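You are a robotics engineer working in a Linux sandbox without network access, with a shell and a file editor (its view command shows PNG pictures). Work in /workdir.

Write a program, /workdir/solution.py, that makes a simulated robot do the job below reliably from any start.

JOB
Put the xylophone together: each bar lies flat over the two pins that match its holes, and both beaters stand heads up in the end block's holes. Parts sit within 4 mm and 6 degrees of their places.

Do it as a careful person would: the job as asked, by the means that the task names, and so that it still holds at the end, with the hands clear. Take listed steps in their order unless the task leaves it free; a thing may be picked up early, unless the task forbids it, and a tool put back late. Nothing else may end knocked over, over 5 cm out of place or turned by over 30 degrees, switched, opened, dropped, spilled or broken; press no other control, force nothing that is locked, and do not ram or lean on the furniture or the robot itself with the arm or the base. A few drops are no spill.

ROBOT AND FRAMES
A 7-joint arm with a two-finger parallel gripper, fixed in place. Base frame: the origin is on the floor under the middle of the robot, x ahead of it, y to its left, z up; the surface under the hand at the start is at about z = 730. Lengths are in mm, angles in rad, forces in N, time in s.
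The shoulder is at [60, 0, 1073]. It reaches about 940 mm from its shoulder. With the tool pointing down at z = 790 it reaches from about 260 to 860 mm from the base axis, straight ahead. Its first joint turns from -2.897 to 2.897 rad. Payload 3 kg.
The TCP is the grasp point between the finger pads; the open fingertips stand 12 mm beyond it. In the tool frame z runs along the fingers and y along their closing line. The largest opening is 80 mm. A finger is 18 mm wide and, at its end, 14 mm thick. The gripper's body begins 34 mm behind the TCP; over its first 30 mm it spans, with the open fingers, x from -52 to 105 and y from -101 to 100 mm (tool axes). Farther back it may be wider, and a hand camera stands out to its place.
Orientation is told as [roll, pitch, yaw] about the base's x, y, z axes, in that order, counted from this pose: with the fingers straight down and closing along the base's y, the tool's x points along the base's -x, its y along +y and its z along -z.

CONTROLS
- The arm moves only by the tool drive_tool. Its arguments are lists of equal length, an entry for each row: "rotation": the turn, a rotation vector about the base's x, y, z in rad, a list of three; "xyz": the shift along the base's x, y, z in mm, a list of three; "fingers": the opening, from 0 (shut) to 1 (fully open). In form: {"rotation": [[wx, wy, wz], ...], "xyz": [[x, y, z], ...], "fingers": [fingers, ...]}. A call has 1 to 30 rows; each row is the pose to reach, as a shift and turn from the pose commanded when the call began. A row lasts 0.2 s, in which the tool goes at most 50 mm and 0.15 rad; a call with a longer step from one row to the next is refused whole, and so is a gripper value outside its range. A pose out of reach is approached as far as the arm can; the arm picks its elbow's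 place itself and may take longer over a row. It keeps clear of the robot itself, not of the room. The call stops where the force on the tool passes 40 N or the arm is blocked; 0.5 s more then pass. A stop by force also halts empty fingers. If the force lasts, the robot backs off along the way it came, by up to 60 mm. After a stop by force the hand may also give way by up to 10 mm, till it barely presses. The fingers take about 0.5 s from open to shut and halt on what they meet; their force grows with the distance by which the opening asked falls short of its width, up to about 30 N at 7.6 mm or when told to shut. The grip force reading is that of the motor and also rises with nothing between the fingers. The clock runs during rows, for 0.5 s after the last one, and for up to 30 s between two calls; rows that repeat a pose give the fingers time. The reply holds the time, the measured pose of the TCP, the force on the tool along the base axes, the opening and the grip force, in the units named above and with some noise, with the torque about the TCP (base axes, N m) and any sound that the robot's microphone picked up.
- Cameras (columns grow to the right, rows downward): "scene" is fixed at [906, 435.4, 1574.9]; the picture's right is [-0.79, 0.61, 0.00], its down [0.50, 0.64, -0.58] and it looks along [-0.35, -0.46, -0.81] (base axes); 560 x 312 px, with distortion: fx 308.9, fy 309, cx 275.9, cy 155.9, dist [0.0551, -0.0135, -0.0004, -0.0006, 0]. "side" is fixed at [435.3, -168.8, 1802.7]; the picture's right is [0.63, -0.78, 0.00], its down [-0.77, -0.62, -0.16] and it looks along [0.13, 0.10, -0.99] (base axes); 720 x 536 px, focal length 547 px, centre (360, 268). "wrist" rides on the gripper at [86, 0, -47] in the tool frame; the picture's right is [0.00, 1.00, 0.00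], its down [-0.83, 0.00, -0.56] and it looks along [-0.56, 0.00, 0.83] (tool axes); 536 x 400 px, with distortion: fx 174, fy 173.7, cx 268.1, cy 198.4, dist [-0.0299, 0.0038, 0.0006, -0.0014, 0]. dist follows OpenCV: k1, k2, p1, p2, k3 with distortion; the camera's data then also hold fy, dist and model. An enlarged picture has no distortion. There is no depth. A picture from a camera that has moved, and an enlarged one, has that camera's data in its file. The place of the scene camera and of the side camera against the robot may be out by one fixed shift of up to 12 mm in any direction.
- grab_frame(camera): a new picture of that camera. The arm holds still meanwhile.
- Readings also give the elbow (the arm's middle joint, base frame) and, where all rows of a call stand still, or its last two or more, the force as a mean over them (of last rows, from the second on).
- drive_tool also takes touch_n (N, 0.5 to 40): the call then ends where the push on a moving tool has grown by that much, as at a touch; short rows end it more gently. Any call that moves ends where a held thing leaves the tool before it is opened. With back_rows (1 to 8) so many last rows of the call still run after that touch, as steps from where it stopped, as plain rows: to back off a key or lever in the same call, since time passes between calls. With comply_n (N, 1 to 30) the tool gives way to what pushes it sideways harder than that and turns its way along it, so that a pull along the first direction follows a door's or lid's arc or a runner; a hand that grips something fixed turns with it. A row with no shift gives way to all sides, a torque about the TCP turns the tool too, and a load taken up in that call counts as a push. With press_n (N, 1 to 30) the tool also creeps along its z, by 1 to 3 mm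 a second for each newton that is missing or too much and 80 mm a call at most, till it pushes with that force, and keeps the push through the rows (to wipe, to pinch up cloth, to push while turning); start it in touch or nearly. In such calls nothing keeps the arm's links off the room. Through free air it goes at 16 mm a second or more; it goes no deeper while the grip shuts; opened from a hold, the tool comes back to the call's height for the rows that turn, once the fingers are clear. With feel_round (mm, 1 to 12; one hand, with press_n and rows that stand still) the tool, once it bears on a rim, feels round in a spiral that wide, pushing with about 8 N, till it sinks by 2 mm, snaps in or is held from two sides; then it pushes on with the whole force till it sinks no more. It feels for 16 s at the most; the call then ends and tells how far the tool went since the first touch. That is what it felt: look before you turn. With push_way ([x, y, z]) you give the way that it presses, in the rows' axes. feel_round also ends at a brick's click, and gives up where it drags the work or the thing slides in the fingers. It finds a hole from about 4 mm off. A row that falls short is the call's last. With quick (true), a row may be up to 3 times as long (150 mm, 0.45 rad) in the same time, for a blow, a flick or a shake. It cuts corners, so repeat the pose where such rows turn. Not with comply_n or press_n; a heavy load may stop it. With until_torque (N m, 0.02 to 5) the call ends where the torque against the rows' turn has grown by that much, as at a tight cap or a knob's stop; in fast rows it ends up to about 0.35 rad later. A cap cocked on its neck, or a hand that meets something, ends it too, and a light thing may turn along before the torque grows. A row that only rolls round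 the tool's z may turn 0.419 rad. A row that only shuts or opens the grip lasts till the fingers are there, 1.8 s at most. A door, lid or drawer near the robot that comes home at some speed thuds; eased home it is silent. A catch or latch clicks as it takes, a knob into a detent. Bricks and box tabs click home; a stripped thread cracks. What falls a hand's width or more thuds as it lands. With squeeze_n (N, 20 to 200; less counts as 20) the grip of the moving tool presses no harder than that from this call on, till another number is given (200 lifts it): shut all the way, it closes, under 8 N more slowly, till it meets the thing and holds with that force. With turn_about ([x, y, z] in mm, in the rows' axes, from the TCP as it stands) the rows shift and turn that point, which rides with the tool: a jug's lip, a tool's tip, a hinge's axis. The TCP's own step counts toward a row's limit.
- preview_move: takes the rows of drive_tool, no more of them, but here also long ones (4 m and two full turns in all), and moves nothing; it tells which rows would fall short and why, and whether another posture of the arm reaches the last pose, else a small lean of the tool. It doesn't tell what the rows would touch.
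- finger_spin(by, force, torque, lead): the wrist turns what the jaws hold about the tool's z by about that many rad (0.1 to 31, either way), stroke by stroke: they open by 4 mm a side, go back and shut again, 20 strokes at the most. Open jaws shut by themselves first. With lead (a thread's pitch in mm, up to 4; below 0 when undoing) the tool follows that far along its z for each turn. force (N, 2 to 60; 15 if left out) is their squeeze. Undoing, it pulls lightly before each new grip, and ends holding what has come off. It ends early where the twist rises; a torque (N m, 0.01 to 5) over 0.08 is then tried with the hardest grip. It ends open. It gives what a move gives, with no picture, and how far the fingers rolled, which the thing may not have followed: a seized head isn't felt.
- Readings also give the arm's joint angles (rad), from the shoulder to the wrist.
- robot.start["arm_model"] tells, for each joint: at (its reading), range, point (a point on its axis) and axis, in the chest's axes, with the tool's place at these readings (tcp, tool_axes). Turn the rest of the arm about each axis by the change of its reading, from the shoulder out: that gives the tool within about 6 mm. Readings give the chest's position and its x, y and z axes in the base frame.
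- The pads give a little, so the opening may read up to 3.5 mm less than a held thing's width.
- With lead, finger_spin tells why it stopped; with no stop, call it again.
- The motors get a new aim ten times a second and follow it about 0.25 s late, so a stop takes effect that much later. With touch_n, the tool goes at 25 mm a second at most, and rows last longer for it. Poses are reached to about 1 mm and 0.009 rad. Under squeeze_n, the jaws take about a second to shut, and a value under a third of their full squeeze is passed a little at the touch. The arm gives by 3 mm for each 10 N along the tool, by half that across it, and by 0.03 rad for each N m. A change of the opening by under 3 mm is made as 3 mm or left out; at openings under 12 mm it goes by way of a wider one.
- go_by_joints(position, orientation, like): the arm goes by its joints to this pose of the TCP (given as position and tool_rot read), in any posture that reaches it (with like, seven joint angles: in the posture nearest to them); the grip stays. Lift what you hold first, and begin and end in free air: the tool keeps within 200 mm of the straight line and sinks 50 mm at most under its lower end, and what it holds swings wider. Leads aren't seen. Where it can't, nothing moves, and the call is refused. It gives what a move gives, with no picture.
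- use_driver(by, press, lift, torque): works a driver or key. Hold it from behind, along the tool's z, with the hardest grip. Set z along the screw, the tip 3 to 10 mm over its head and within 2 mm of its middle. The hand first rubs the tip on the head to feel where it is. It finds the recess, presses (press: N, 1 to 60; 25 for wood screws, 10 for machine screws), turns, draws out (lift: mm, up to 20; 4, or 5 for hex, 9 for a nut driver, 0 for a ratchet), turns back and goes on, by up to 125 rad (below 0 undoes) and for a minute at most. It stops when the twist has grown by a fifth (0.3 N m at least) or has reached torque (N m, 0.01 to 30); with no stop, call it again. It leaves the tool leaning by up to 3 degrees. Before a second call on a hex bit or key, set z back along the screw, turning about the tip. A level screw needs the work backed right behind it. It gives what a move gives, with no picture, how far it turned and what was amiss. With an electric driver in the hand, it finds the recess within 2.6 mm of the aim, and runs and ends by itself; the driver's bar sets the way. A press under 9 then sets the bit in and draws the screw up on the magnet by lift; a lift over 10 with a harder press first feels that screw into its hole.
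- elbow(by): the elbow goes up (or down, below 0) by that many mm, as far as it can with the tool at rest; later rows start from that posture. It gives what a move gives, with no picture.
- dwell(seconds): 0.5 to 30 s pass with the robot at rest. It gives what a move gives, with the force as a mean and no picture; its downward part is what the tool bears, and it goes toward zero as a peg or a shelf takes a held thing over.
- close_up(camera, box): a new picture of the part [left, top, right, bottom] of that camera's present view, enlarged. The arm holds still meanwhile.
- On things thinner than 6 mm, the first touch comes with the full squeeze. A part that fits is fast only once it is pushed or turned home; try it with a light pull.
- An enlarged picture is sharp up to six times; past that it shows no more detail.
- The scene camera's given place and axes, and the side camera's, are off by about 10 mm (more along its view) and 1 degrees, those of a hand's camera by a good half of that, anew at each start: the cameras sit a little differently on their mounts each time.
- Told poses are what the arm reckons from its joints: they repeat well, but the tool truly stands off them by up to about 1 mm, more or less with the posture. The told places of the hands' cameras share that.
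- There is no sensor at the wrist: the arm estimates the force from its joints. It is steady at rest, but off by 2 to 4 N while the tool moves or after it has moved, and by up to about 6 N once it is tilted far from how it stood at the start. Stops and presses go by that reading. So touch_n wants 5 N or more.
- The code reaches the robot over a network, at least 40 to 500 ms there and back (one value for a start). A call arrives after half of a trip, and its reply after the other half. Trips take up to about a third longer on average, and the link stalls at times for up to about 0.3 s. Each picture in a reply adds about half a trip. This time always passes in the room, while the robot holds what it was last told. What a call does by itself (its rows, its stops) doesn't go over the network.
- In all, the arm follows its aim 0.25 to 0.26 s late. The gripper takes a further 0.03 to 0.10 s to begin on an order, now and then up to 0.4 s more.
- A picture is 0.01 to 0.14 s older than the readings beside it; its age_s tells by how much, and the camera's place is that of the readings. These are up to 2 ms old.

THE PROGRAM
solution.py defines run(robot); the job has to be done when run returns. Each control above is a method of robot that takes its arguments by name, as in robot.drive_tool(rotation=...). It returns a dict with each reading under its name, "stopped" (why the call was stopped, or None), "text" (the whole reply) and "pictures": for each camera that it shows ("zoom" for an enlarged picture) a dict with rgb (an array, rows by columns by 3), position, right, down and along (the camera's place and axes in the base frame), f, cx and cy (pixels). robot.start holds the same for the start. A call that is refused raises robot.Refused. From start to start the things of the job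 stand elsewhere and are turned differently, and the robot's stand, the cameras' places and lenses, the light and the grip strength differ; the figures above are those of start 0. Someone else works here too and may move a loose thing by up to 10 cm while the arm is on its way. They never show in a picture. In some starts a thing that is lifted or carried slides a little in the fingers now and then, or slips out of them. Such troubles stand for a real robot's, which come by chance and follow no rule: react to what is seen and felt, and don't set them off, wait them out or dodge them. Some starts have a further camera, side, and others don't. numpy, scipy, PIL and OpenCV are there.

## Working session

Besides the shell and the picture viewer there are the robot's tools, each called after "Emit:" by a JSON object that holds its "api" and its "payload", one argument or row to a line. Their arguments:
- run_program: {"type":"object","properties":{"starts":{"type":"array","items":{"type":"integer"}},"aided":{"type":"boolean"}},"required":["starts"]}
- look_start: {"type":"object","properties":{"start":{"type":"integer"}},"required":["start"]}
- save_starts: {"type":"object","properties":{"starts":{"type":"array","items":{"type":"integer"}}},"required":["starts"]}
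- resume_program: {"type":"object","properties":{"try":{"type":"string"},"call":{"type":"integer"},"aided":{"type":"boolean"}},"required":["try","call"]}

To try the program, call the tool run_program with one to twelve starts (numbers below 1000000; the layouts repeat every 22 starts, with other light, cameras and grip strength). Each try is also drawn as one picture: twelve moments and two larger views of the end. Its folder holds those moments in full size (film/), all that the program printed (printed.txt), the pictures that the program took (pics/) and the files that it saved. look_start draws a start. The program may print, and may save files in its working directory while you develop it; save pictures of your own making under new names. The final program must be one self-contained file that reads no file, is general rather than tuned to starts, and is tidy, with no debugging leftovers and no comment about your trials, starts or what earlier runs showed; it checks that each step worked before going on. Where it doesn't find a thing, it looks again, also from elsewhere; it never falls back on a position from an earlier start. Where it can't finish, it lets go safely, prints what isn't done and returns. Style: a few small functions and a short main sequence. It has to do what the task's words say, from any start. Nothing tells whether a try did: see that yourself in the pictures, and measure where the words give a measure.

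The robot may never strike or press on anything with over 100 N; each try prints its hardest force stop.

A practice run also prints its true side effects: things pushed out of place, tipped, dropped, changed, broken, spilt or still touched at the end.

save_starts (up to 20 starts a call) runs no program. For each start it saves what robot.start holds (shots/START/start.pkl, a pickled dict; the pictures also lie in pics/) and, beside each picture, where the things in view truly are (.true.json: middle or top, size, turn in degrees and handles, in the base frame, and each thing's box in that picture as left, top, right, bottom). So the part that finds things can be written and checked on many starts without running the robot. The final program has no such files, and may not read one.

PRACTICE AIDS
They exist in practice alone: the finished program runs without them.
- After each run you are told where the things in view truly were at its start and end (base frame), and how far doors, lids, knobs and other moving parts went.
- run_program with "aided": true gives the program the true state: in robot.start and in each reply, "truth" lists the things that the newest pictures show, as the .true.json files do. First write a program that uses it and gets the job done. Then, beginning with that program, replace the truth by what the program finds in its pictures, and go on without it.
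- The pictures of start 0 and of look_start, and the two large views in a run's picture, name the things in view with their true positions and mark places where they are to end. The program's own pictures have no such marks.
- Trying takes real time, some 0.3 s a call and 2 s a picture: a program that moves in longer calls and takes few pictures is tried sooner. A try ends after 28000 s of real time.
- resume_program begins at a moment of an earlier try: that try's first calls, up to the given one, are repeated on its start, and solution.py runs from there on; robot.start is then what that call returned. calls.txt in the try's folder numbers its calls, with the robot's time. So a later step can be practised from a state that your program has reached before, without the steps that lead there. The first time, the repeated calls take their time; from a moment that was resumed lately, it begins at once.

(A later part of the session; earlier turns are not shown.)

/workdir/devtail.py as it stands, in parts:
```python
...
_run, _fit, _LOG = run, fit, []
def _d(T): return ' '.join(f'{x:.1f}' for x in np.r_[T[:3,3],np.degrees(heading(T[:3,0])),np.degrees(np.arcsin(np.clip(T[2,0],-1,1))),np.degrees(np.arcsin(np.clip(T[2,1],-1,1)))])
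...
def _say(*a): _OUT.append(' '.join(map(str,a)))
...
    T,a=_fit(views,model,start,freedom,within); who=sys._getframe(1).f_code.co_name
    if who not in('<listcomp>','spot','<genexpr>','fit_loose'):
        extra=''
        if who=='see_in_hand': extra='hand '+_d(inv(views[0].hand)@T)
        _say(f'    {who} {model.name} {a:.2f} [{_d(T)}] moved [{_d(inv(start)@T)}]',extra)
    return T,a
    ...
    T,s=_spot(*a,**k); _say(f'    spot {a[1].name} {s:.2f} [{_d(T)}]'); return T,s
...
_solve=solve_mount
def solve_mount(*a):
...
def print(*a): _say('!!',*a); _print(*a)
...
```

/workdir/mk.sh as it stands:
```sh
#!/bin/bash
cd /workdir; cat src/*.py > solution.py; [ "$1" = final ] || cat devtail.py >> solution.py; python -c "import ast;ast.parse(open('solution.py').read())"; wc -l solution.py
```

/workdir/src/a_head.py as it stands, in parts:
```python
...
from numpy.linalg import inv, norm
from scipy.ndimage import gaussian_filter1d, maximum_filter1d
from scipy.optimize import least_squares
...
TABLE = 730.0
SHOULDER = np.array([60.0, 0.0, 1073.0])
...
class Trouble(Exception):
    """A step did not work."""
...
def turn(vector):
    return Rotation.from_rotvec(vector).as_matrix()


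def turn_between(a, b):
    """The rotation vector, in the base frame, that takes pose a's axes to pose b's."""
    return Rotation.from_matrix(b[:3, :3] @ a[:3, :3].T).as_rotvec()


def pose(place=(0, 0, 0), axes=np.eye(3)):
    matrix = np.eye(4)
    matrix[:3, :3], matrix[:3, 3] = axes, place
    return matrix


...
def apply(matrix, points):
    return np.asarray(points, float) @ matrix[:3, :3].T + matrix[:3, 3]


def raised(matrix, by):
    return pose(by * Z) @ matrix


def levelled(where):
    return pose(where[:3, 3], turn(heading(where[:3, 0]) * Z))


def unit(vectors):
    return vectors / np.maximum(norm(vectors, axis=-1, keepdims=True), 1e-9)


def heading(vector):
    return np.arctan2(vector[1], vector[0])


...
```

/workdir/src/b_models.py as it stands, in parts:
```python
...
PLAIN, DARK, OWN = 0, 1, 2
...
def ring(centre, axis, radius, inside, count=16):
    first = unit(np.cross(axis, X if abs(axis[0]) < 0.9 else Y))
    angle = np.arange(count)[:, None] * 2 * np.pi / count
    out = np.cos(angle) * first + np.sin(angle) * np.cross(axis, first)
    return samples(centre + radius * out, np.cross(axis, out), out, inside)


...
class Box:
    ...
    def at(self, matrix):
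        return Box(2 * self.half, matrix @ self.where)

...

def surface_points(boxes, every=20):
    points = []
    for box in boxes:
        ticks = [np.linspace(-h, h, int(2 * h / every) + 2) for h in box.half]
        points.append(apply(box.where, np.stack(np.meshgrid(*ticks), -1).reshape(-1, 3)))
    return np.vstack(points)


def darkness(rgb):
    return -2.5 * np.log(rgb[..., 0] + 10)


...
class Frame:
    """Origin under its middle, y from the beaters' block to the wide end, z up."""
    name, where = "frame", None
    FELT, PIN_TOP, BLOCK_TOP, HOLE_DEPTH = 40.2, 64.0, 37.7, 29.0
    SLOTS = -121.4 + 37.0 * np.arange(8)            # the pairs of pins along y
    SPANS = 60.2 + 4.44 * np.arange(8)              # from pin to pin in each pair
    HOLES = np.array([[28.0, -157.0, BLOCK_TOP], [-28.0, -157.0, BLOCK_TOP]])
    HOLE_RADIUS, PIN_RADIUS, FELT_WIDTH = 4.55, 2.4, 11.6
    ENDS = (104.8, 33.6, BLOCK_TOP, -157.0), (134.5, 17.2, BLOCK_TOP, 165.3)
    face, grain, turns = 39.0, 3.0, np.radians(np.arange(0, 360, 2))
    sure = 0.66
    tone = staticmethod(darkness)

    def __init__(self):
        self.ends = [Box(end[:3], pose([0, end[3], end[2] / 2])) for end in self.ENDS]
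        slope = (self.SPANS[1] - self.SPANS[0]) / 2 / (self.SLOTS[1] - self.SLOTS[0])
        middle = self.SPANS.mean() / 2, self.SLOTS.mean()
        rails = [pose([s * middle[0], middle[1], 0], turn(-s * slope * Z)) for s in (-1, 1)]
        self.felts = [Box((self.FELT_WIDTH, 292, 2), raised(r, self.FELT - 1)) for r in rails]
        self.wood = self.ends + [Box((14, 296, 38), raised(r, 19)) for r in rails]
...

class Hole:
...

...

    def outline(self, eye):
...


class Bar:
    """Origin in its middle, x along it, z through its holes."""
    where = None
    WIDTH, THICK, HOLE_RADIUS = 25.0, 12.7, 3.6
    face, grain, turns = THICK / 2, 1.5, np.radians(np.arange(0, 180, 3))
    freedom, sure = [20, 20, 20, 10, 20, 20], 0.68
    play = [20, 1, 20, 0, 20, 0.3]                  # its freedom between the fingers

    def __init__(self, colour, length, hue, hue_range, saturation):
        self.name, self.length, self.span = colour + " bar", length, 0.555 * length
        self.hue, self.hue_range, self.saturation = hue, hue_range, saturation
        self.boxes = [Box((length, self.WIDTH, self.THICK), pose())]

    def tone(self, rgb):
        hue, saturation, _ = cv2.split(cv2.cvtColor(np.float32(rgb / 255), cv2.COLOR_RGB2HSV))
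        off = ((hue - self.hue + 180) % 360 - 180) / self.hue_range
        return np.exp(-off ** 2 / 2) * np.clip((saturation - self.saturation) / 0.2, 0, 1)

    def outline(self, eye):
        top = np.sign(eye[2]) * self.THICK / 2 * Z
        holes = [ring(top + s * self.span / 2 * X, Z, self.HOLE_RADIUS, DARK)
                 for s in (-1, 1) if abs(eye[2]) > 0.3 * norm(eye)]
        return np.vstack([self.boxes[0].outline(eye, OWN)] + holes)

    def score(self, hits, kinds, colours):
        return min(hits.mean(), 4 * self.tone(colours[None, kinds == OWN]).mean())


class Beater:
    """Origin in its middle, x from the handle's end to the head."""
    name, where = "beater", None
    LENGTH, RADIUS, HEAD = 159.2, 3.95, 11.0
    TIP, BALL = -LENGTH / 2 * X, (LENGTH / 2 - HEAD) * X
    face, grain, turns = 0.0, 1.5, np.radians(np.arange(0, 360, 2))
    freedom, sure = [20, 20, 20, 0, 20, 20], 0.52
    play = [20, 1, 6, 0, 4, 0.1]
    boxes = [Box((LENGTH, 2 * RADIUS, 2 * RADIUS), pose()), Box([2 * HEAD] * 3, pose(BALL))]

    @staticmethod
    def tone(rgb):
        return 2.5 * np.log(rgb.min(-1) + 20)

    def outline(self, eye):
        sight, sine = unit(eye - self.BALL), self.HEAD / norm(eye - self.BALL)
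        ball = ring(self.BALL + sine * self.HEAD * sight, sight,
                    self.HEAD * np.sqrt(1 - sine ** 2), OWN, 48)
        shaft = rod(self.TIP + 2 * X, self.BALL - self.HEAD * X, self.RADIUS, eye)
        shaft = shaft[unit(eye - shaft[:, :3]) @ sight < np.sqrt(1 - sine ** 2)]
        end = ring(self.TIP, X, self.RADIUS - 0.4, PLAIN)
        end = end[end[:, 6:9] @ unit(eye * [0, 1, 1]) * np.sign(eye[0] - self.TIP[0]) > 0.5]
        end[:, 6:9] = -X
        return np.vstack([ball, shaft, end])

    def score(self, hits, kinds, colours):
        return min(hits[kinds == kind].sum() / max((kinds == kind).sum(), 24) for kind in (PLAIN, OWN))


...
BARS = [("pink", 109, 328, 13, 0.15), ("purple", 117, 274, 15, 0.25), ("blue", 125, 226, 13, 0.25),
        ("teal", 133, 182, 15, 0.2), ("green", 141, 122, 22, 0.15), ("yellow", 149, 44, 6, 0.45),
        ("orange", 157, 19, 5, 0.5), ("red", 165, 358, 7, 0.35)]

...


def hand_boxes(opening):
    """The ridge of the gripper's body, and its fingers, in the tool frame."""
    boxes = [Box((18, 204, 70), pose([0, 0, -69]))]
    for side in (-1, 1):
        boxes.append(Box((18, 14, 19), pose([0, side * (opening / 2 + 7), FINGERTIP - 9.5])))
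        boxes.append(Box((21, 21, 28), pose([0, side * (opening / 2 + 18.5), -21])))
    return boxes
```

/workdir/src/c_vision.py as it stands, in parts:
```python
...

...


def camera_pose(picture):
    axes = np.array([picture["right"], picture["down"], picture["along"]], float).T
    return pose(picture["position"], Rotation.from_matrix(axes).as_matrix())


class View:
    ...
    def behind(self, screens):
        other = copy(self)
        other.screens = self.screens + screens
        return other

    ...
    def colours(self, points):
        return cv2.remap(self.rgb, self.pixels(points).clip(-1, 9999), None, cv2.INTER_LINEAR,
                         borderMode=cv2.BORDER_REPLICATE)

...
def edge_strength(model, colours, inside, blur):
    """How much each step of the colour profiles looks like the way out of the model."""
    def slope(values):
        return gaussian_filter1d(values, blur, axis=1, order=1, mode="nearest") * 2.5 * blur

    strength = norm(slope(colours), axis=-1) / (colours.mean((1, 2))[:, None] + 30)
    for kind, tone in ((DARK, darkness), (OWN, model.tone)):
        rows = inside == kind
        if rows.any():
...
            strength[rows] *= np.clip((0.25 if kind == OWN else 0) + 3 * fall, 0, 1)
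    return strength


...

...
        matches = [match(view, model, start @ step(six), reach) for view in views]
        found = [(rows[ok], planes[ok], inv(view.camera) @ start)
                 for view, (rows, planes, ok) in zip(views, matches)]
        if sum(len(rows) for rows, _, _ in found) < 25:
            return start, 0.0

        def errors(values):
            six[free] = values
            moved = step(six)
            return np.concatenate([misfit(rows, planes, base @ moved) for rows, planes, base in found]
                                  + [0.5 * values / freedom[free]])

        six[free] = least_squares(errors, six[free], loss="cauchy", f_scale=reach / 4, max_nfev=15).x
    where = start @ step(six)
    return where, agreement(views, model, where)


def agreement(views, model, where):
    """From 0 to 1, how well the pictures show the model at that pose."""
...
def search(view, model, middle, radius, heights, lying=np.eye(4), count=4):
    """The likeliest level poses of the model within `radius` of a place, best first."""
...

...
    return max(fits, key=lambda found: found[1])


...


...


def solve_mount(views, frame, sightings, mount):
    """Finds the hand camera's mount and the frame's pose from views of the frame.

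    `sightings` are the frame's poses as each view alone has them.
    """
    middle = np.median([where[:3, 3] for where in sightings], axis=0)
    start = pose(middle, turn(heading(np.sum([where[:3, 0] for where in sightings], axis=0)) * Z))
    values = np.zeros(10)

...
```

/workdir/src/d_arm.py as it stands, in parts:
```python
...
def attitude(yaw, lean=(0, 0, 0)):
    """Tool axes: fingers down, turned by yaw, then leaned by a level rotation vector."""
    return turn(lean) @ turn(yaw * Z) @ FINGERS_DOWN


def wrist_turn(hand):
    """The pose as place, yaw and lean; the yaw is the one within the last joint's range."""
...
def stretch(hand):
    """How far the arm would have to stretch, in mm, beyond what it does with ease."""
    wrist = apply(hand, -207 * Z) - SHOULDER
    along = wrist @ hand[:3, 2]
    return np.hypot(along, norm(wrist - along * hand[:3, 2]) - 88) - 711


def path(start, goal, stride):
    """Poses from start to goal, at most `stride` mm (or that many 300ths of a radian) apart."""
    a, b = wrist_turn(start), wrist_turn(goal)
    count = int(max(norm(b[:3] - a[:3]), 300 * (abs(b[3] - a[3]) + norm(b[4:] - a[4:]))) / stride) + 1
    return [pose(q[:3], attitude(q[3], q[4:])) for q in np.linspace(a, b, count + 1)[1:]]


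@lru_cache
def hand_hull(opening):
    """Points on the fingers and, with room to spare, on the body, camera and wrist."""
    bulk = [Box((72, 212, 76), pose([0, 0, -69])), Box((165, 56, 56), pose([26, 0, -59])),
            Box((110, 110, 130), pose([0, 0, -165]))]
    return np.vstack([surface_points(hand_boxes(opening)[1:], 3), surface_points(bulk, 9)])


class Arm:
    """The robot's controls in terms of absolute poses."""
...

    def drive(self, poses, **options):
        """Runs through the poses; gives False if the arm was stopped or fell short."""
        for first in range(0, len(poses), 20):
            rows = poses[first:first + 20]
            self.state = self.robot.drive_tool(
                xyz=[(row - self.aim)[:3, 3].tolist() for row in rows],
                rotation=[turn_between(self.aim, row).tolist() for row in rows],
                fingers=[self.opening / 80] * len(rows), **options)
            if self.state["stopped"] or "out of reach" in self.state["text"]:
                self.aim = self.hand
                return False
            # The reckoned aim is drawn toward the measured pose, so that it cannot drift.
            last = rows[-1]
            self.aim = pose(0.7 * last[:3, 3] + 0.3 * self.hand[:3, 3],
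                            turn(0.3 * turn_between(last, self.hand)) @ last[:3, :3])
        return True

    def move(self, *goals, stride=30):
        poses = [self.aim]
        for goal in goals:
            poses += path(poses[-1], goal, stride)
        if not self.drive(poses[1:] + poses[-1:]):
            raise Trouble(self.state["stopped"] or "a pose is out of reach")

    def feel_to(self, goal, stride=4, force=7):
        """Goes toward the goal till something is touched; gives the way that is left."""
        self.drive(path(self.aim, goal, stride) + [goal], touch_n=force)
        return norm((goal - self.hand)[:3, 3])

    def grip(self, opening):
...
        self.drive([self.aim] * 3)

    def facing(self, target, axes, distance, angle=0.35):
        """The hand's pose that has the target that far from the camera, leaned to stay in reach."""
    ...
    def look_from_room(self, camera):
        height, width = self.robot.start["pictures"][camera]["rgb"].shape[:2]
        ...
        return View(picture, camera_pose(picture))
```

```bash
cd /workdir; python - <<'EOF'
p='src/a_head.py'; s=open(p).read()
s=s.replace("import gaussian_filter1d","import gaussian_filter1d, maximum_filter1d")
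s=s.replace('''def unit(vectors)''','''def levelled(where):
    return pose(where[:3, 3], turn(heading(where[:3, 0]) * Z))


def unit(vectors)''')
open(p,'w').write(s)

p='src/b_models.py'; s=open(p).read()
s=s.replace('''class Bar:
''','''class Hole:
    """One of the end block's holes, in the frame's axes."""
    name, sure = "hole", 0.6
    tone, score = staticmethod(darkness), Frame.score

    def __init__(self, centre):
        self.centre = centre

    def outline(self, eye):
        return ring(self.centre, Z, Frame.HOLE_RADIUS, DARK, 90)


class Bar:
''')
s=s.replace('''def hand_boxes(opening):''','''def corners(thing):
    return apply(thing.where, surface_points(thing.boxes, 400))


def hand_boxes(opening):''')
d=open('src/d_arm.py').read(); i=d.index('def surface_points'); j=d.index('@lru_cache')
sp=d[i:j]; open('src/d_arm.py','w').write(d[:i]+d[j:])
s=s.replace('def darkness(rgb)',sp+'def darkness(rgb)')
open(p,'w').write(s)

p='src/c_vision.py'; s=open(p).read()
s=s.replace("fall = -slope(tone(colours[rows]))","fall = maximum_filter1d(-slope(tone(colours[rows])), 2 * int(2 * blur) + 1, axis=1)")
s=s.replace('''def camera_pose(picture)''','''# How far each way to move (shifts along x, y, z, then turns about them) is left to the pictures.
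ANY_WAY, LEVEL, FLAT = [20] * 6, [20, 20, 20, 0, 0, 20], [20, 20, 0, 0, 0, 20]


def camera_pose(picture)''')
s=s.replace('''def fit(views, model, start, freedom=None, reaches=(6, 4, 2.5, 1.5, 1)):
    """Moves the model onto the pictures' edges; gives its pose and the share that agrees.

    `freedom` tells how far each of the six ways to move is left to the pictures.
    """
    freedom = model.freedom if freedom is None else np.asarray(freedom, float)
    free, six = freedom > 0, np.zeros(6)
    for reach in reaches:
''','''def fit(views, model, start, freedom, within):
    """Moves the model onto edges up to `within` mm away; gives its pose and the agreement."""
    freedom, six = np.asarray(freedom, float), np.zeros(6)
    free = freedom > 0
    for reach in [reach for reach in (10, 6, 4, 2.5, 1.5, 1) if reach <= within]:
''')
i=s.index('def spot('); j=s.index('def solve_mount')
s=s[:i]+'''def best(fits):
    return max(fits, key=lambda found: found[1])


def spot(view, model, middle, radius, heights, freedom, count=3):
    """Searches the picture; gives the pose that fits best, and its agreement."""
    return best(fit([view], model, guess, freedom, 10)
                for guess in search(view, model, middle, radius, heights, count=count))


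def fit_loose(view, part, start):
    """Fits a part that rests on something: level, unless a slant is plainly better."""
    level, level_score = fit([view], part, levelled(start), LEVEL, 6)
    where, score = best(fit([view], part, guess, part.freedom, 10) for guess in (start, level))
    return (level, level_score) if level_score > max(score - 0.1, part.sure) else (where, score)


'''+s[j:]
open(p,'w').write(s)
p='src/b_models.py'; s=open(p).read()
s=s.replace("    freedom, sure = np.array([20, 20, 20, 0, 0, 20.0]), 0.68\n","    sure = 0.66\n")
s=s.replace("np.array([20, 20, 20, 10, 20, 20.0]), 0.6","[20, 20, 20, 10, 20, 20], 0.68").replace("np.array([20, 1, 20, 0, 20, 0.3])   ","[20, 1, 20, 0, 20, 0.3]             ")
s=s.replace("np.array([20, 20, 20, 0, 20, 20.0]), 0.48","[20, 20, 20, 0, 20, 20], 0.52").replace("np.array([20, 1, 4, 0, 1, 0.1])","[20, 1, 6, 0, 4, 0.1]")
open(p,'w').write(s)

p='src/d_arm.py'; s=open(p).read()
i=s.index('    def can_reach'); j=s.index('    def grip(')
s=s[:i]+s[j:]
i=s.index('    def rows('); j=s.index('    def drive(')
s=s[:i]+s[j:]
s=s.replace('''            self.state = self.robot.drive_tool(**self.rows(rows), **options)
''','''            self.state = self.robot.drive_tool(
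                xyz=[(row - self.aim)[:3, 3].tolist() for row in rows],
                rotation=[turn_between(self.aim, row).tolist() for row in rows],
                fingers=[self.opening / 80] * len(rows), **options)
''').replace("range(0, len(poses), 21)","range(0, len(poses), 20)").replace("first + 21]","first + 20]")
s=s.replace("        self.opening = opening\n","        self.opening = float(min(opening, 80))\n")
open(p,'w').write(s)
EOF
cat > src/e_job.py <<'EOF'


# ---------------------------------------------------------------- the workplace

# Views for the calibration: how far along the frame, the hand's yaw and lean, the camera's distance.
CALIBRATION = [(-70, 1.57, 0 * X, 160), (-80, 0, 0.5 * X, 180), (-80, 0, 0 * X, 140),
               (0, 0, -0.45 * Y, 200), (0, 0, 0.35 * Y, 180), (80, 0, 0 * X, 140),
               (80, 0, -0.5 * X, 180), (70, -1.57, 0 * X, 160)]
# Views for the survey: places round the frame, and the hand's yaw.
SURVEY = [(0, 290, 0), (0, -290, 0), (0, 0, 0), (120, -290, 0.5), (120, 0, 0), (120, 260, -0.5),
          (-170, 260, 0.5), (-170, 0, 0), (-170, -290, -0.5)]


class Bench:
    """The arm, what is known of the things, and the ways to look at them and get to them."""

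    def __init__(self, robot):
        self.arm, self.frame = Arm(robot), Frame()
        self.bars, self.beaters = [Bar(*row) for row in BARS], [Beater(), Beater()]
        self.held, self.hold = None, None           # the part in the hand, and its pose there

    def solids(self, *but):
        return [box.at(thing.where) for thing in [self.frame] + self.bars + self.beaters
                if thing.where is not None and thing not in (self.held, *but) for box in thing.boxes]

    def clearance(self, hand, opening, *but):
        """The least distance from the hand to the things and to the surface they are on."""
        points = apply(hand, hand_hull(opening))
        floor = min([self.frame.where[2, 3]] + [corners(part)[:, 2].min() for part in but])
        near = [box for box in self.solids(*but) if box.distance(hand[:3, 3]) < 260]
        return min([points[:, 2].min() - floor] + [box.distance(points).min() for box in near])

    def travel(self, goal):
        """Goes to the goal, over everything that is in the way."""
        arm, points = self.arm, hand_hull(80)[::5]
        if self.held:
            points = np.vstack([points, apply(self.hold, surface_points(self.held.boxes))])
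        level = TABLE if self.frame.where is None else self.frame.where[2, 3]
        posts = [part.where[:3, 3] for part in self.beaters if part is not self.held
                 and part.where is not None and part.where[2, 0] > 0.5]
        rows, height = [arm.aim] + path(arm.aim, goal, 35), 0
        for row in rows:
            swept = apply(row, points)
            least = np.full(len(swept), level + Frame.PIN_TOP + 12)
            for post in posts:
                least[norm((swept - post)[:, :2], axis=1) < 25] = post[2] + Beater.LENGTH / 2 + 15
            if (least > swept[:, 2]).any():
                height = max(height, row[2, 3] + (least - swept[:, 2]).max())
        arm.move(*[raised(row, max(height - row[2, 3], 0)) for row in rows], goal, stride=42)

    def overview(self, place, yaw=0.0, distance=300):
        along = heading(place - SHOULDER if self.frame.where is None else self.frame.where[:3, 0])
        self.travel(self.arm.facing(place, attitude(along + yaw), distance, 0.4))
        return self.arm.look()

    def past_held(self, view):
        """The view without what the held part covers."""
        return view.behind([box.at(view.hand @ self.hold) for box in self.held.boxes]) if self.held else view

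    # The frame

    def find_frame(self):
        """Takes hints from every camera in turn and looks at each from above."""
        arm, frame = self.arm, self.frame
        heights = TABLE + np.array([0, 12, 24])
        for camera in sorted(arm.robot.start["pictures"], key=("side", "scene", "wrist").index):
            view = arm.look() if camera == "wrist" else arm.look_from_room(camera)
            for hint in search(view, frame, SHOULDER + 300 * X, 700, heights[1:2], count=2):
                place = apply(hint, frame.face * Z)
                where, score = spot(self.overview(place), frame, place, 130, heights, ANY_WAY)
                if score > frame.sure:
                    frame.where = levelled(where)
                    return
        raise Trouble("the frame is not to be seen")

    def calibrate(self):
        """Looks at the frame from many sides, to learn how the camera sits on the hand."""
        arm, frame = self.arm, self.frame
        views, sightings = [], []
        for y, yaw, lean, distance in CALIBRATION:
            axes = attitude(heading(frame.where[:3, 0]) + yaw, frame.where[:3, :3] @ lean)
            self.travel(arm.facing(apply(frame.where, [0, y, frame.FELT]), axes, distance))
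            view = arm.look(corners(frame))
            heights = frame.where[2, 3] + np.array([-15, 0, 15])
            where, score = spot(view, frame, frame.where[:3, 3], 45, heights, ANY_WAY)
            if score > frame.sure:
                views.append(view)
                sightings.append(where)
        if len(views) < 6:
            raise Trouble("too few views show the frame")
        mount, where = solve_mount(views, frame, sightings, arm.mount)
        if min(agreement([view], frame, where) for view in views) < frame.sure - 0.1:
            raise Trouble("the views of the frame disagree")
        arm.mount, frame.where = mount, where

    def move_frame(self, found, sure):
        """Takes over a new pose of the frame if it is sure enough."""
        where, score = found
        if score > sure:
            self.frame.where = where
            for part, seat in self.frame.fitted.items():
                part.where = where @ seat
        return score > sure

    def see_frame(self, view):
        frame = self.frame
        return self.move_frame(fit([self.past_held(view)], frame, frame.where, FLAT, 4), frame.sure)

    def find_frame_again(self):
        frame = self.frame
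        for yaw in (0, 0.6, -0.6):
            view = self.past_held(self.overview(apply(frame.where, frame.face * Z), yaw, 250))
            if self.see_frame(view) or self.move_frame(
                    spot(view, frame, frame.where[:3, 3], 150, frame.where[2:3, 3], FLAT, 6), frame.sure):
                return
        raise Trouble("the frame is lost")

    # The loose parts

    def confirm(self, part, guess):
        """Looks closely, from where the hand is, whether the part lies near the guessed pose."""
        view = self.arm.look(apply(guess, 1.2 * surface_points(part.boxes, 400)))
        where, score = fit_loose(view, part, guess)
        if score > part.sure:
            part.where = where
        return score > part.sure

    def see_part(self, part, view, middle, radius, heights):
        """Searches the picture for the part, and looks closely at what may be it."""
        twins = [other.where[:3, 3] for other in self.beaters
                 if part in self.beaters and other.where is not None]
        guesses = search(view, part, middle, radius, self.frame.where[2, 3] + np.array(heights))
        fits = sorted((fit([view], part, guess, LEVEL, 10) for guess in guesses), key=lambda found: -found[1])
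        return any(self.confirm(part, where) for where, score in fits[:2] if score > 0.6 * part.sure
                   and all(norm(where[:3, 3] - twin) > 30 for twin in twins))

    def survey(self):
        """Looks the bench over, from more and more places, till every part is found."""
        for number, (x, y, yaw) in enumerate(SURVEY):
            missing = [part for part in self.bars + self.beaters if part.where is None]
            if not missing:
                return
            place = apply(self.frame.where, [x, y, 15])
            view = self.overview(place, yaw)
            for part in missing:
                self.see_part(part, view, place, 210, (15,) if number < 2 else (0, 20, 50))

    def find_again(self, part):
        """Searches round the place where the part was, then everywhere."""
        if part.where is not None:
            place, part.where = np.r_[part.where[:2, 3], self.frame.where[2, 3] + 15], None
            for yaw in (0, 0.7):
                if self.see_part(part, self.overview(place, yaw, 260), place, 170, (0, 15, 32, 50, 70)):
                    return
        self.survey()
        if part.where is None:
            raise Trouble("it is not to be seen")

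    def see_in_hand(self, *views):
        """Measures how the held part sits in the fingers, where it may have slid."""
        part, hand = self.held, views[0].hand
        where, score = fit(views, part, hand @ self.hold, part.play, 4)
        if score < part.sure + 0.1:
            slides = [hand @ pose([x, 0, z], turn(angle * Y)) @ self.hold for x, z, angle
                      in product(range(-24, 25, 4), range(-6, 7, 3), np.arange(-0.4, 0.41, 0.05))]
            slides.sort(key=lambda slid: -agreement(views[:1], part, slid))
            where, score = best([(where, score)] + [fit(views, part, slid, part.play, 2.5) for slid in slides[:6]])
        if score < part.sure:
            raise Trouble("it is not seen in the hand")
        self.hold = inv(hand) @ where


# ---------------------------------------------------------------- picking up

def bar_grasps(bar):
    """Ways to take a bar across its middle, as (cost, the hand's pose, the opening)."""
    along = bar.where[:3, 0]
    face = 1 + np.argmax(abs(bar.where[2, 1:3]))
    down = -bar.where[:3, face] * np.sign(bar.where[2, face])
    height, width = (bar.THICK, bar.WIDTH) if face == 2 else (bar.WIDTH, bar.THICK)
    for way, shift, pitch, room in product((1, -1), (0, -14, 14, -28, 28),
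                                           np.arange(-0.36, 0.37, 0.06), (18, 8)):
        axes = np.c_[way * along, np.cross(down, way * along), down] @ turn(pitch * Y)
        place = bar.where[:3, 3] + shift * along - (height / 2 + 3 + 4 * abs(pitch)) * down
        yield 60 * abs(pitch) + abs(shift) + 18 - room, pose(place, axes), width + room


def beater_grasps(beater):
    """Ways to take a beater by its shaft, with its head on the camera's side."""
    along = beater.where[:3, 0]
    across = unit(np.cross(along, Z))
    for reach, roll, short in product((86, 94, 102), np.arange(-0.4, 0.41, 0.04), (1, 4, 7)):
        axes = np.c_[along, across, np.cross(along, across)] @ turn(roll * X)
        place = apply(beater.where, beater.TIP) + reach * along - short * axes[:, 2]
        yield 30 * abs(roll) + reach - 86 + 3 * short, pose(place, axes), 17.0


def plan_grasp(bench, part):
    """The best grasp that is in reach and has room."""
    def cost(grasp):
        """It grows as the last joint nears its stop and the camera sticks out from the bench."""
        own, hand, _ = grasp
        twist = wrist_turn(hand)[3] - heading(hand[:3, 3] - SHOULDER) - np.pi / 4
        return own + 50 * max(abs(twist) - 2.5, 0) + 0.03 * norm(apply(inv(bench.frame.where) @ hand, 100 * X))

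    for _, hand, opening in sorted((bar_grasps if isinstance(part, Bar) else beater_grasps)(part), key=cost):
        if stretch(hand) < 0 and bench.clearance(hand, opening, part) > 0.8:
            return hand, opening
    raise Trouble("there is no room to take it")


def hover_over(bench, part):
    """Goes over the part till it is seen from there to lie where it is meant to be taken."""
    if part.where is None:
        bench.find_again(part)
    for _ in range(4):
        grasp, bench.arm.opening = plan_grasp(bench, part)
        bench.travel(raised(grasp, 65))
        if not bench.confirm(part, part.where):
            bench.find_again(part)
        elif norm((plan_grasp(bench, part)[0] - grasp)[:3], axis=0) @ [60, 60, 0, 1] < 25:
            return
    raise Trouble("it is not seen clearly")


def pick_up(bench, part):
    arm = bench.arm
    hover_over(bench, part)
    grasp, arm.opening = plan_grasp(bench, part)
    arm.move(grasp @ pose(-24 * Z))
    if arm.feel_to(grasp) > 4:
        raise Trouble("the fingers met something")
    arm.grip(0)
    if arm.width < 3:
        raise Trouble("the fingers are empty")
    bench.held, bench.hold = part, inv(grasp) @ part.where
    if isinstance(part, Beater):
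        bench.hold = pose(bench.hold[:3, 3])
    arm.move(raised(grasp, 50), stride=12)


# ---------------------------------------------------------------- putting in

def hand_for(bench, seat, lift=0.0):
    """The hand's pose that has the held part `lift` mm over its seat."""
    return raised(bench.frame.where @ seat, lift) @ inv(bench.hold)


def let_go(bench, seat, opening):
    bench.arm.grip(opening)
    part, bench.held = bench.held, None
    part.where, bench.frame.fitted[part] = bench.frame.where @ seat, seat


def line_up(bench, seat, lift, look):
    """Brings the held part `lift` mm over its seat; `look` measures both from there."""
    arm = bench.arm
    bench.travel(hand_for(bench, seat, lift))
    for _ in range(5):
        if not look():
            bench.find_frame_again()
            bench.travel(hand_for(bench, seat, lift))
            continue
        ends = apply(bench.hold, surface_points(bench.held.boxes, 400))
        if norm(apply(arm.hand, ends) - apply(hand_for(bench, seat, lift), ends), axis=1).max() < 4:
            return
        bench.travel(hand_for(bench, seat, lift))
    raise Trouble("it does not line up")


def seat_bar(bench, bar):
    """Lowers the bar over the pins that match its holes, as far as the fingers have room."""
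    arm, frame = bench.arm, bench.frame

    def look():
        view = arm.look()
        bench.see_in_hand(view)
        return bench.see_frame(view)

    # A bar is alike at both ends and faces: its axes are counted so that the camera faces the robot.
    ends, faces = -np.sign(np.diag(bench.hold)[[0, 2]])
    bench.hold = bench.hold @ np.diag([ends, ends * faces, faces, 1])
    seat = pose([0, frame.SLOTS[np.argmin(abs(frame.SPANS - bar.span))], frame.FELT + bar.THICK / 2])
    pins = frame.PIN_TOP - frame.FELT
    line_up(bench, seat, pins + 12, look)
    short = next((gap for gap in np.arange(0.5, 15, 0.5)
                  if bench.clearance(hand_for(bench, seat, gap), 32) > 0.8), 15)
    arm.move(hand_for(bench, seat, pins + 4), stride=5)
    if arm.feel_to(hand_for(bench, seat, short), stride=2) + short > 16:
        raise Trouble("it does not go over the pins")
    let_go(bench, seat, 32)
    arm.move(raised(arm.aim, 70), stride=15)


def beater_seat(bench, hole):
    """The beater's pose in the hole, turned so that the hand has room and reach."""
    seats = []
    for angle in np.radians(np.arange(50, 135, 5)):
        seat = pose(hole + (Beater.LENGTH / 2 - Frame.HOLE_DEPTH) * Z,
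                    turn(angle * Z) @ np.c_[Z, -Y, X])
        hand = hand_for(bench, seat)
        seats.append((seat, min(bench.clearance(hand, 24), 3) - 0.2 * max(stretch(hand) + 10, 0) - angle))
    return best(seats)[0]


def stand_beater(bench, beater):
    """Lowers the beater, head up, to the bottom of a free hole in the end block."""
    arm, frame = bench.arm, bench.frame

    def look():
        view = arm.look(apply(frame.where, hole + 18 * np.vstack([np.eye(3), -np.eye(3)])))
        bench.see_in_hand(arm.look(), view)
        return bench.move_frame(fit([bench.past_held(view)], Hole(hole), frame.where,
                                    [20, 20, 0, 0, 0, 0], 4), Hole.sure)

    hole = next(hole for hole in sorted(frame.HOLES, key=lambda at: -norm(apply(frame.where, at) - SHOULDER))
                if all(norm(hole[:2] - seat[:2, 3]) > 5 for seat in frame.fitted.values()))
    bench.see_in_hand(arm.look())
    seat = beater_seat(bench, hole)
    # From a little aside and behind, the camera sees the whole hole next to the beater's end.
    line_up(bench, seat @ pose([0, 9, -5]), frame.HOLE_DEPTH + 10, look)
    arm.move(hand_for(bench, seat, frame.HOLE_DEPTH + 10), hand_for(bench, seat, frame.HOLE_DEPTH + 4), stride=4)
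    arm.feel_to(hand_for(bench, seat, -5), stride=1.5)
    if (arm.hand - hand_for(bench, seat))[2, 3] > 6:
        raise Trouble("it does not go into the hole")
    let_go(bench, seat, 24)
    arm.move(arm.aim @ pose(-50 * Z), stride=10)


def sits_right(bench, part, view):
    """Measures a fitted part against its seat; one that is off counts as loose again."""
    frame = bench.frame
    seat = frame.where @ frame.fitted[part]
    view = view.behind(bench.solids(part, frame) + [box.at(frame.where) for box in frame.ends])
    where, score = fit([view], part, seat, part.freedom, 6)
    off, slant = (where - seat)[:3, 3], norm(np.cross(where[:3, 0], seat[:3, 0]))
    if score > part.sure and norm(off[:2]) < 5 and abs(off[2]) < 3.5 and slant < np.radians(5):
        return True
    del frame.fitted[part]
    part.where = where
    return False


def recover(bench):
    """Gets the hand clear after a mishap; what it still holds stays in it."""
    arm = bench.arm
    if bench.held:
        arm.grip(0)
        if arm.width < 3:
            bench.held.where, bench.held = arm.hand @ bench.hold, None
    if not bench.held:
        arm.grip(max(arm.width + 8, 20))
    if arm.aim[2, 3] < bench.frame.where[2, 3] + 150:
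        arm.drive(path(arm.aim, raised(arm.aim, 40), 10))


def put_back(bench):
    """Sets the held part down where it was taken."""
    arm, goal = bench.arm, bench.held.where @ inv(bench.hold)
    bench.travel(raised(goal, 30))
    arm.feel_to(goal, stride=2)
    arm.grip(arm.width + 12)
    bench.held = None
    arm.move(raised(arm.aim, 60), stride=15)


def fit_part(bench, part):
    for _ in range(4):
        try:
            if bench.held is not part:
                pick_up(bench, part)
            (seat_bar if isinstance(part, Bar) else stand_beater)(bench, part)
            view = bench.arm.look()
            if isinstance(part, Bar):
                bench.see_frame(view)
            if sits_right(bench, part, view):
                return
            print(f"{part.name}: it does not sit right")
        except Trouble as trouble:
            print(f"{part.name}: {trouble}")
            recover(bench)
    if bench.held:
        put_back(bench)


def run(robot):
    bench = Bench(robot)
    bench.find_frame()
    bench.calibrate()
    bench.survey()
    block = apply(bench.frame.where, Frame.HOLES[0])
    bench.beaters.sort(key=lambda part: np.inf if part.where is None else norm(part.where[:3, 3] - block))
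    for part in bench.bars[::2] + bench.bars[1::2] + bench.beaters:
        fit_part(bench, part)
    bench.overview(apply(bench.frame.where, 40 * Z))
EOF
python - <<'EOF'
p='/workdir/devtail.py'; s=open(p).read()
s=s.replace("def fit(views, model, start, freedom=None, reaches=(6, 4, 2.5, 1.5, 1)):\n    T,a=_fit(views,model,start,freedom,reaches)","def fit(views, model, start, freedom, within):\n    T,a=_fit(views,model,start,freedom,within)")
s=s.replace("not in('<listcomp>','spot')","not in('<listcomp>','spot','<genexpr>','fit_loose')")
s=s.replace("_solve=solve_mount","""_fl=fit_loose
def fit_loose(v,p,g):
    T,s=_fl(v,p,g); _say(f'    loose {p.name} {s:.2f} [{_d(T)}] from [{_d(g)}]'); return T,s
_solve=solve_mount""")
open(p,'w').write(s)
EOF
./mk.sh
```

```text
1080 solution.py
```

Emit:
{"api": "run_program", "payload": {
  "starts": [0,6],
  "aided": true
}}

```text
start 0: the program ran to its end; ended at 343 s after 182 calls; force stops 0; side effects: none; picture: runs/012_start0/film.png
truly, at the start (base frame, mm): red xylophone bar middle [597.0, 215.0, 755.0], turned -90.0 degrees; orange xylophone bar middle [662.0, -375.0, 755.0], turned -90.0 degrees; yellow xylophone bar middle [727.0, 215.0, 755.0], turned -90.0 degrees; green xylophone bar middle [532.0, -375.0, 755.0], turned -90.0 degrees; teal xylophone bar middle [727.0, -375.0, 755.0], turned -90.0 degrees; blue xylophone bar middle [532.0, 215.0, 755.0], turned -90.0 degrees; purple xylophone bar middle [597.0, -375.0, 755.0], turned -90.0 degrees; pink xylophone bar middle [662.0, 215.0, 755.0], turned -90.0 degrees; xylophone beater middle [793.0, 205.0, 762.0], turned 0.0 degrees; xylophone beater middle [793.0, -365.0, 762.0], turned 180.0 degrees; xylophone frame middle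 [677.0, -80.0, 774.0], turned -90.0 degrees; plywood board middle [657.0, -80.0, 746.0], turned -90.0 degrees
truly, at the end (base frame, mm): red xylophone bar middle [678.0, 57.0, 788.0], turned 180.0 degrees; orange xylophone bar middle [678.0, 19.0, 788.0], turned 0.0 degrees; yellow xylophone bar middle [677.0, -17.0, 788.0], turned -180.0 degrees; green xylophone bar middle [676.0, -54.0, 788.0], turned 0.0 degrees; teal xylophone bar middle [677.0, -90.0, 788.0], turned 0.0 degrees; blue xylophone bar middle [677.0, -127.0, 788.0], turned 180.0 degrees; purple xylophone bar middle [677.0, -164.0, 788.0], turned 0.0 degrees; pink xylophone bar middle [678.0, -203.0, 788.0], turned -180.0 degrees; xylophone beater middle [649.0, -237.0, 830.0], turned -118.0 degrees; xylophone beater middle [707.0, -235.0, 830.0], turned 43.0 degrees; xylophone frame middle [677.0, -80.0, 774.0], turned -90.0 degrees; plywood board middle [657.0, -80.0, 746.0], turned -90.0 degrees
truly, parts that move: top right linen drawer slides from 0 (shut) to 304 (open) mm: 0 at the start, 0 to 0 on the way, 0 at the end

start 6: the program ran to its end; ended at 311 s after 162 calls; force stops 0; side effects: none; picture: runs/012_start6/film.png
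truly, at the start (base frame, mm): red xylophone bar middle [270.0, 645.0, 755.0], turned -45.0 degrees; orange xylophone bar middle [733.0, 274.0, 755.0], turned -45.0 degrees; yellow xylophone bar middle [362.0, 737.0, 755.0], turned -45.0 degrees; green xylophone bar middle [641.0, 182.0, 755.0], turned -45.0 degrees; teal xylophone bar middle [779.0, 320.0, 755.0], turned -45.0 degrees; blue xylophone bar middle [224.0, 599.0, 755.0], turned -45.0 degrees; purple xylophone bar middle [687.0, 228.0, 755.0], turned -45.0 degrees; pink xylophone bar middle [316.0, 691.0, 755.0], turned -45.0 degrees; xylophone beater middle [416.0, 776.0, 762.0], turned 45.0 degrees; xylophone beater middle [818.0, 373.0, 762.0], turned -135.0 degrees
truly, at the end (base frame, mm): red xylophone bar middle [439.0, 590.0, 788.0], turned -135.0 degrees; orange xylophone bar middle [733.0, 274.0, 755.0], turned -45.0 degrees; yellow xylophone bar middle [491.0, 538.0, 788.0], turned -135.0 degrees; green xylophone bar middle [517.0, 511.0, 788.0], turned 45.0 degrees; teal xylophone bar middle [542.0, 485.0, 788.0], turned 45.0 degrees; blue xylophone bar middle [569.0, 460.0, 788.0], turned -135.0 degrees; purple xylophone bar middle [595.0, 433.0, 788.0], turned 44.0 degrees; pink xylophone bar middle [621.0, 406.0, 788.0], turned -135.0 degrees; xylophone beater middle [416.0, 776.0, 762.0], turned 45.0 degrees; xylophone beater middle [664.0, 401.0, 830.0], turned 79.0 degrees; xylophone frame middle [535.0, 493.0, 774.0], turned -45.0 degrees; plywood board middle [521.0, 479.0, 746.0], turned -45.0 degrees
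truly, parts that move: top right linen drawer slides from 0 (shut) to 304 (open) mm: 0 at the start, 0 to 0 on the way, 0 at the end
orange bar: there is no room to take it
orange bar: there is no room to take it
orange bar: there is no room to take it
orange bar: there is no room to take it
beater: there is no room to take it
beater: there is no room to take it
beater: there is no room to take it
beater: there is no room to take it
```

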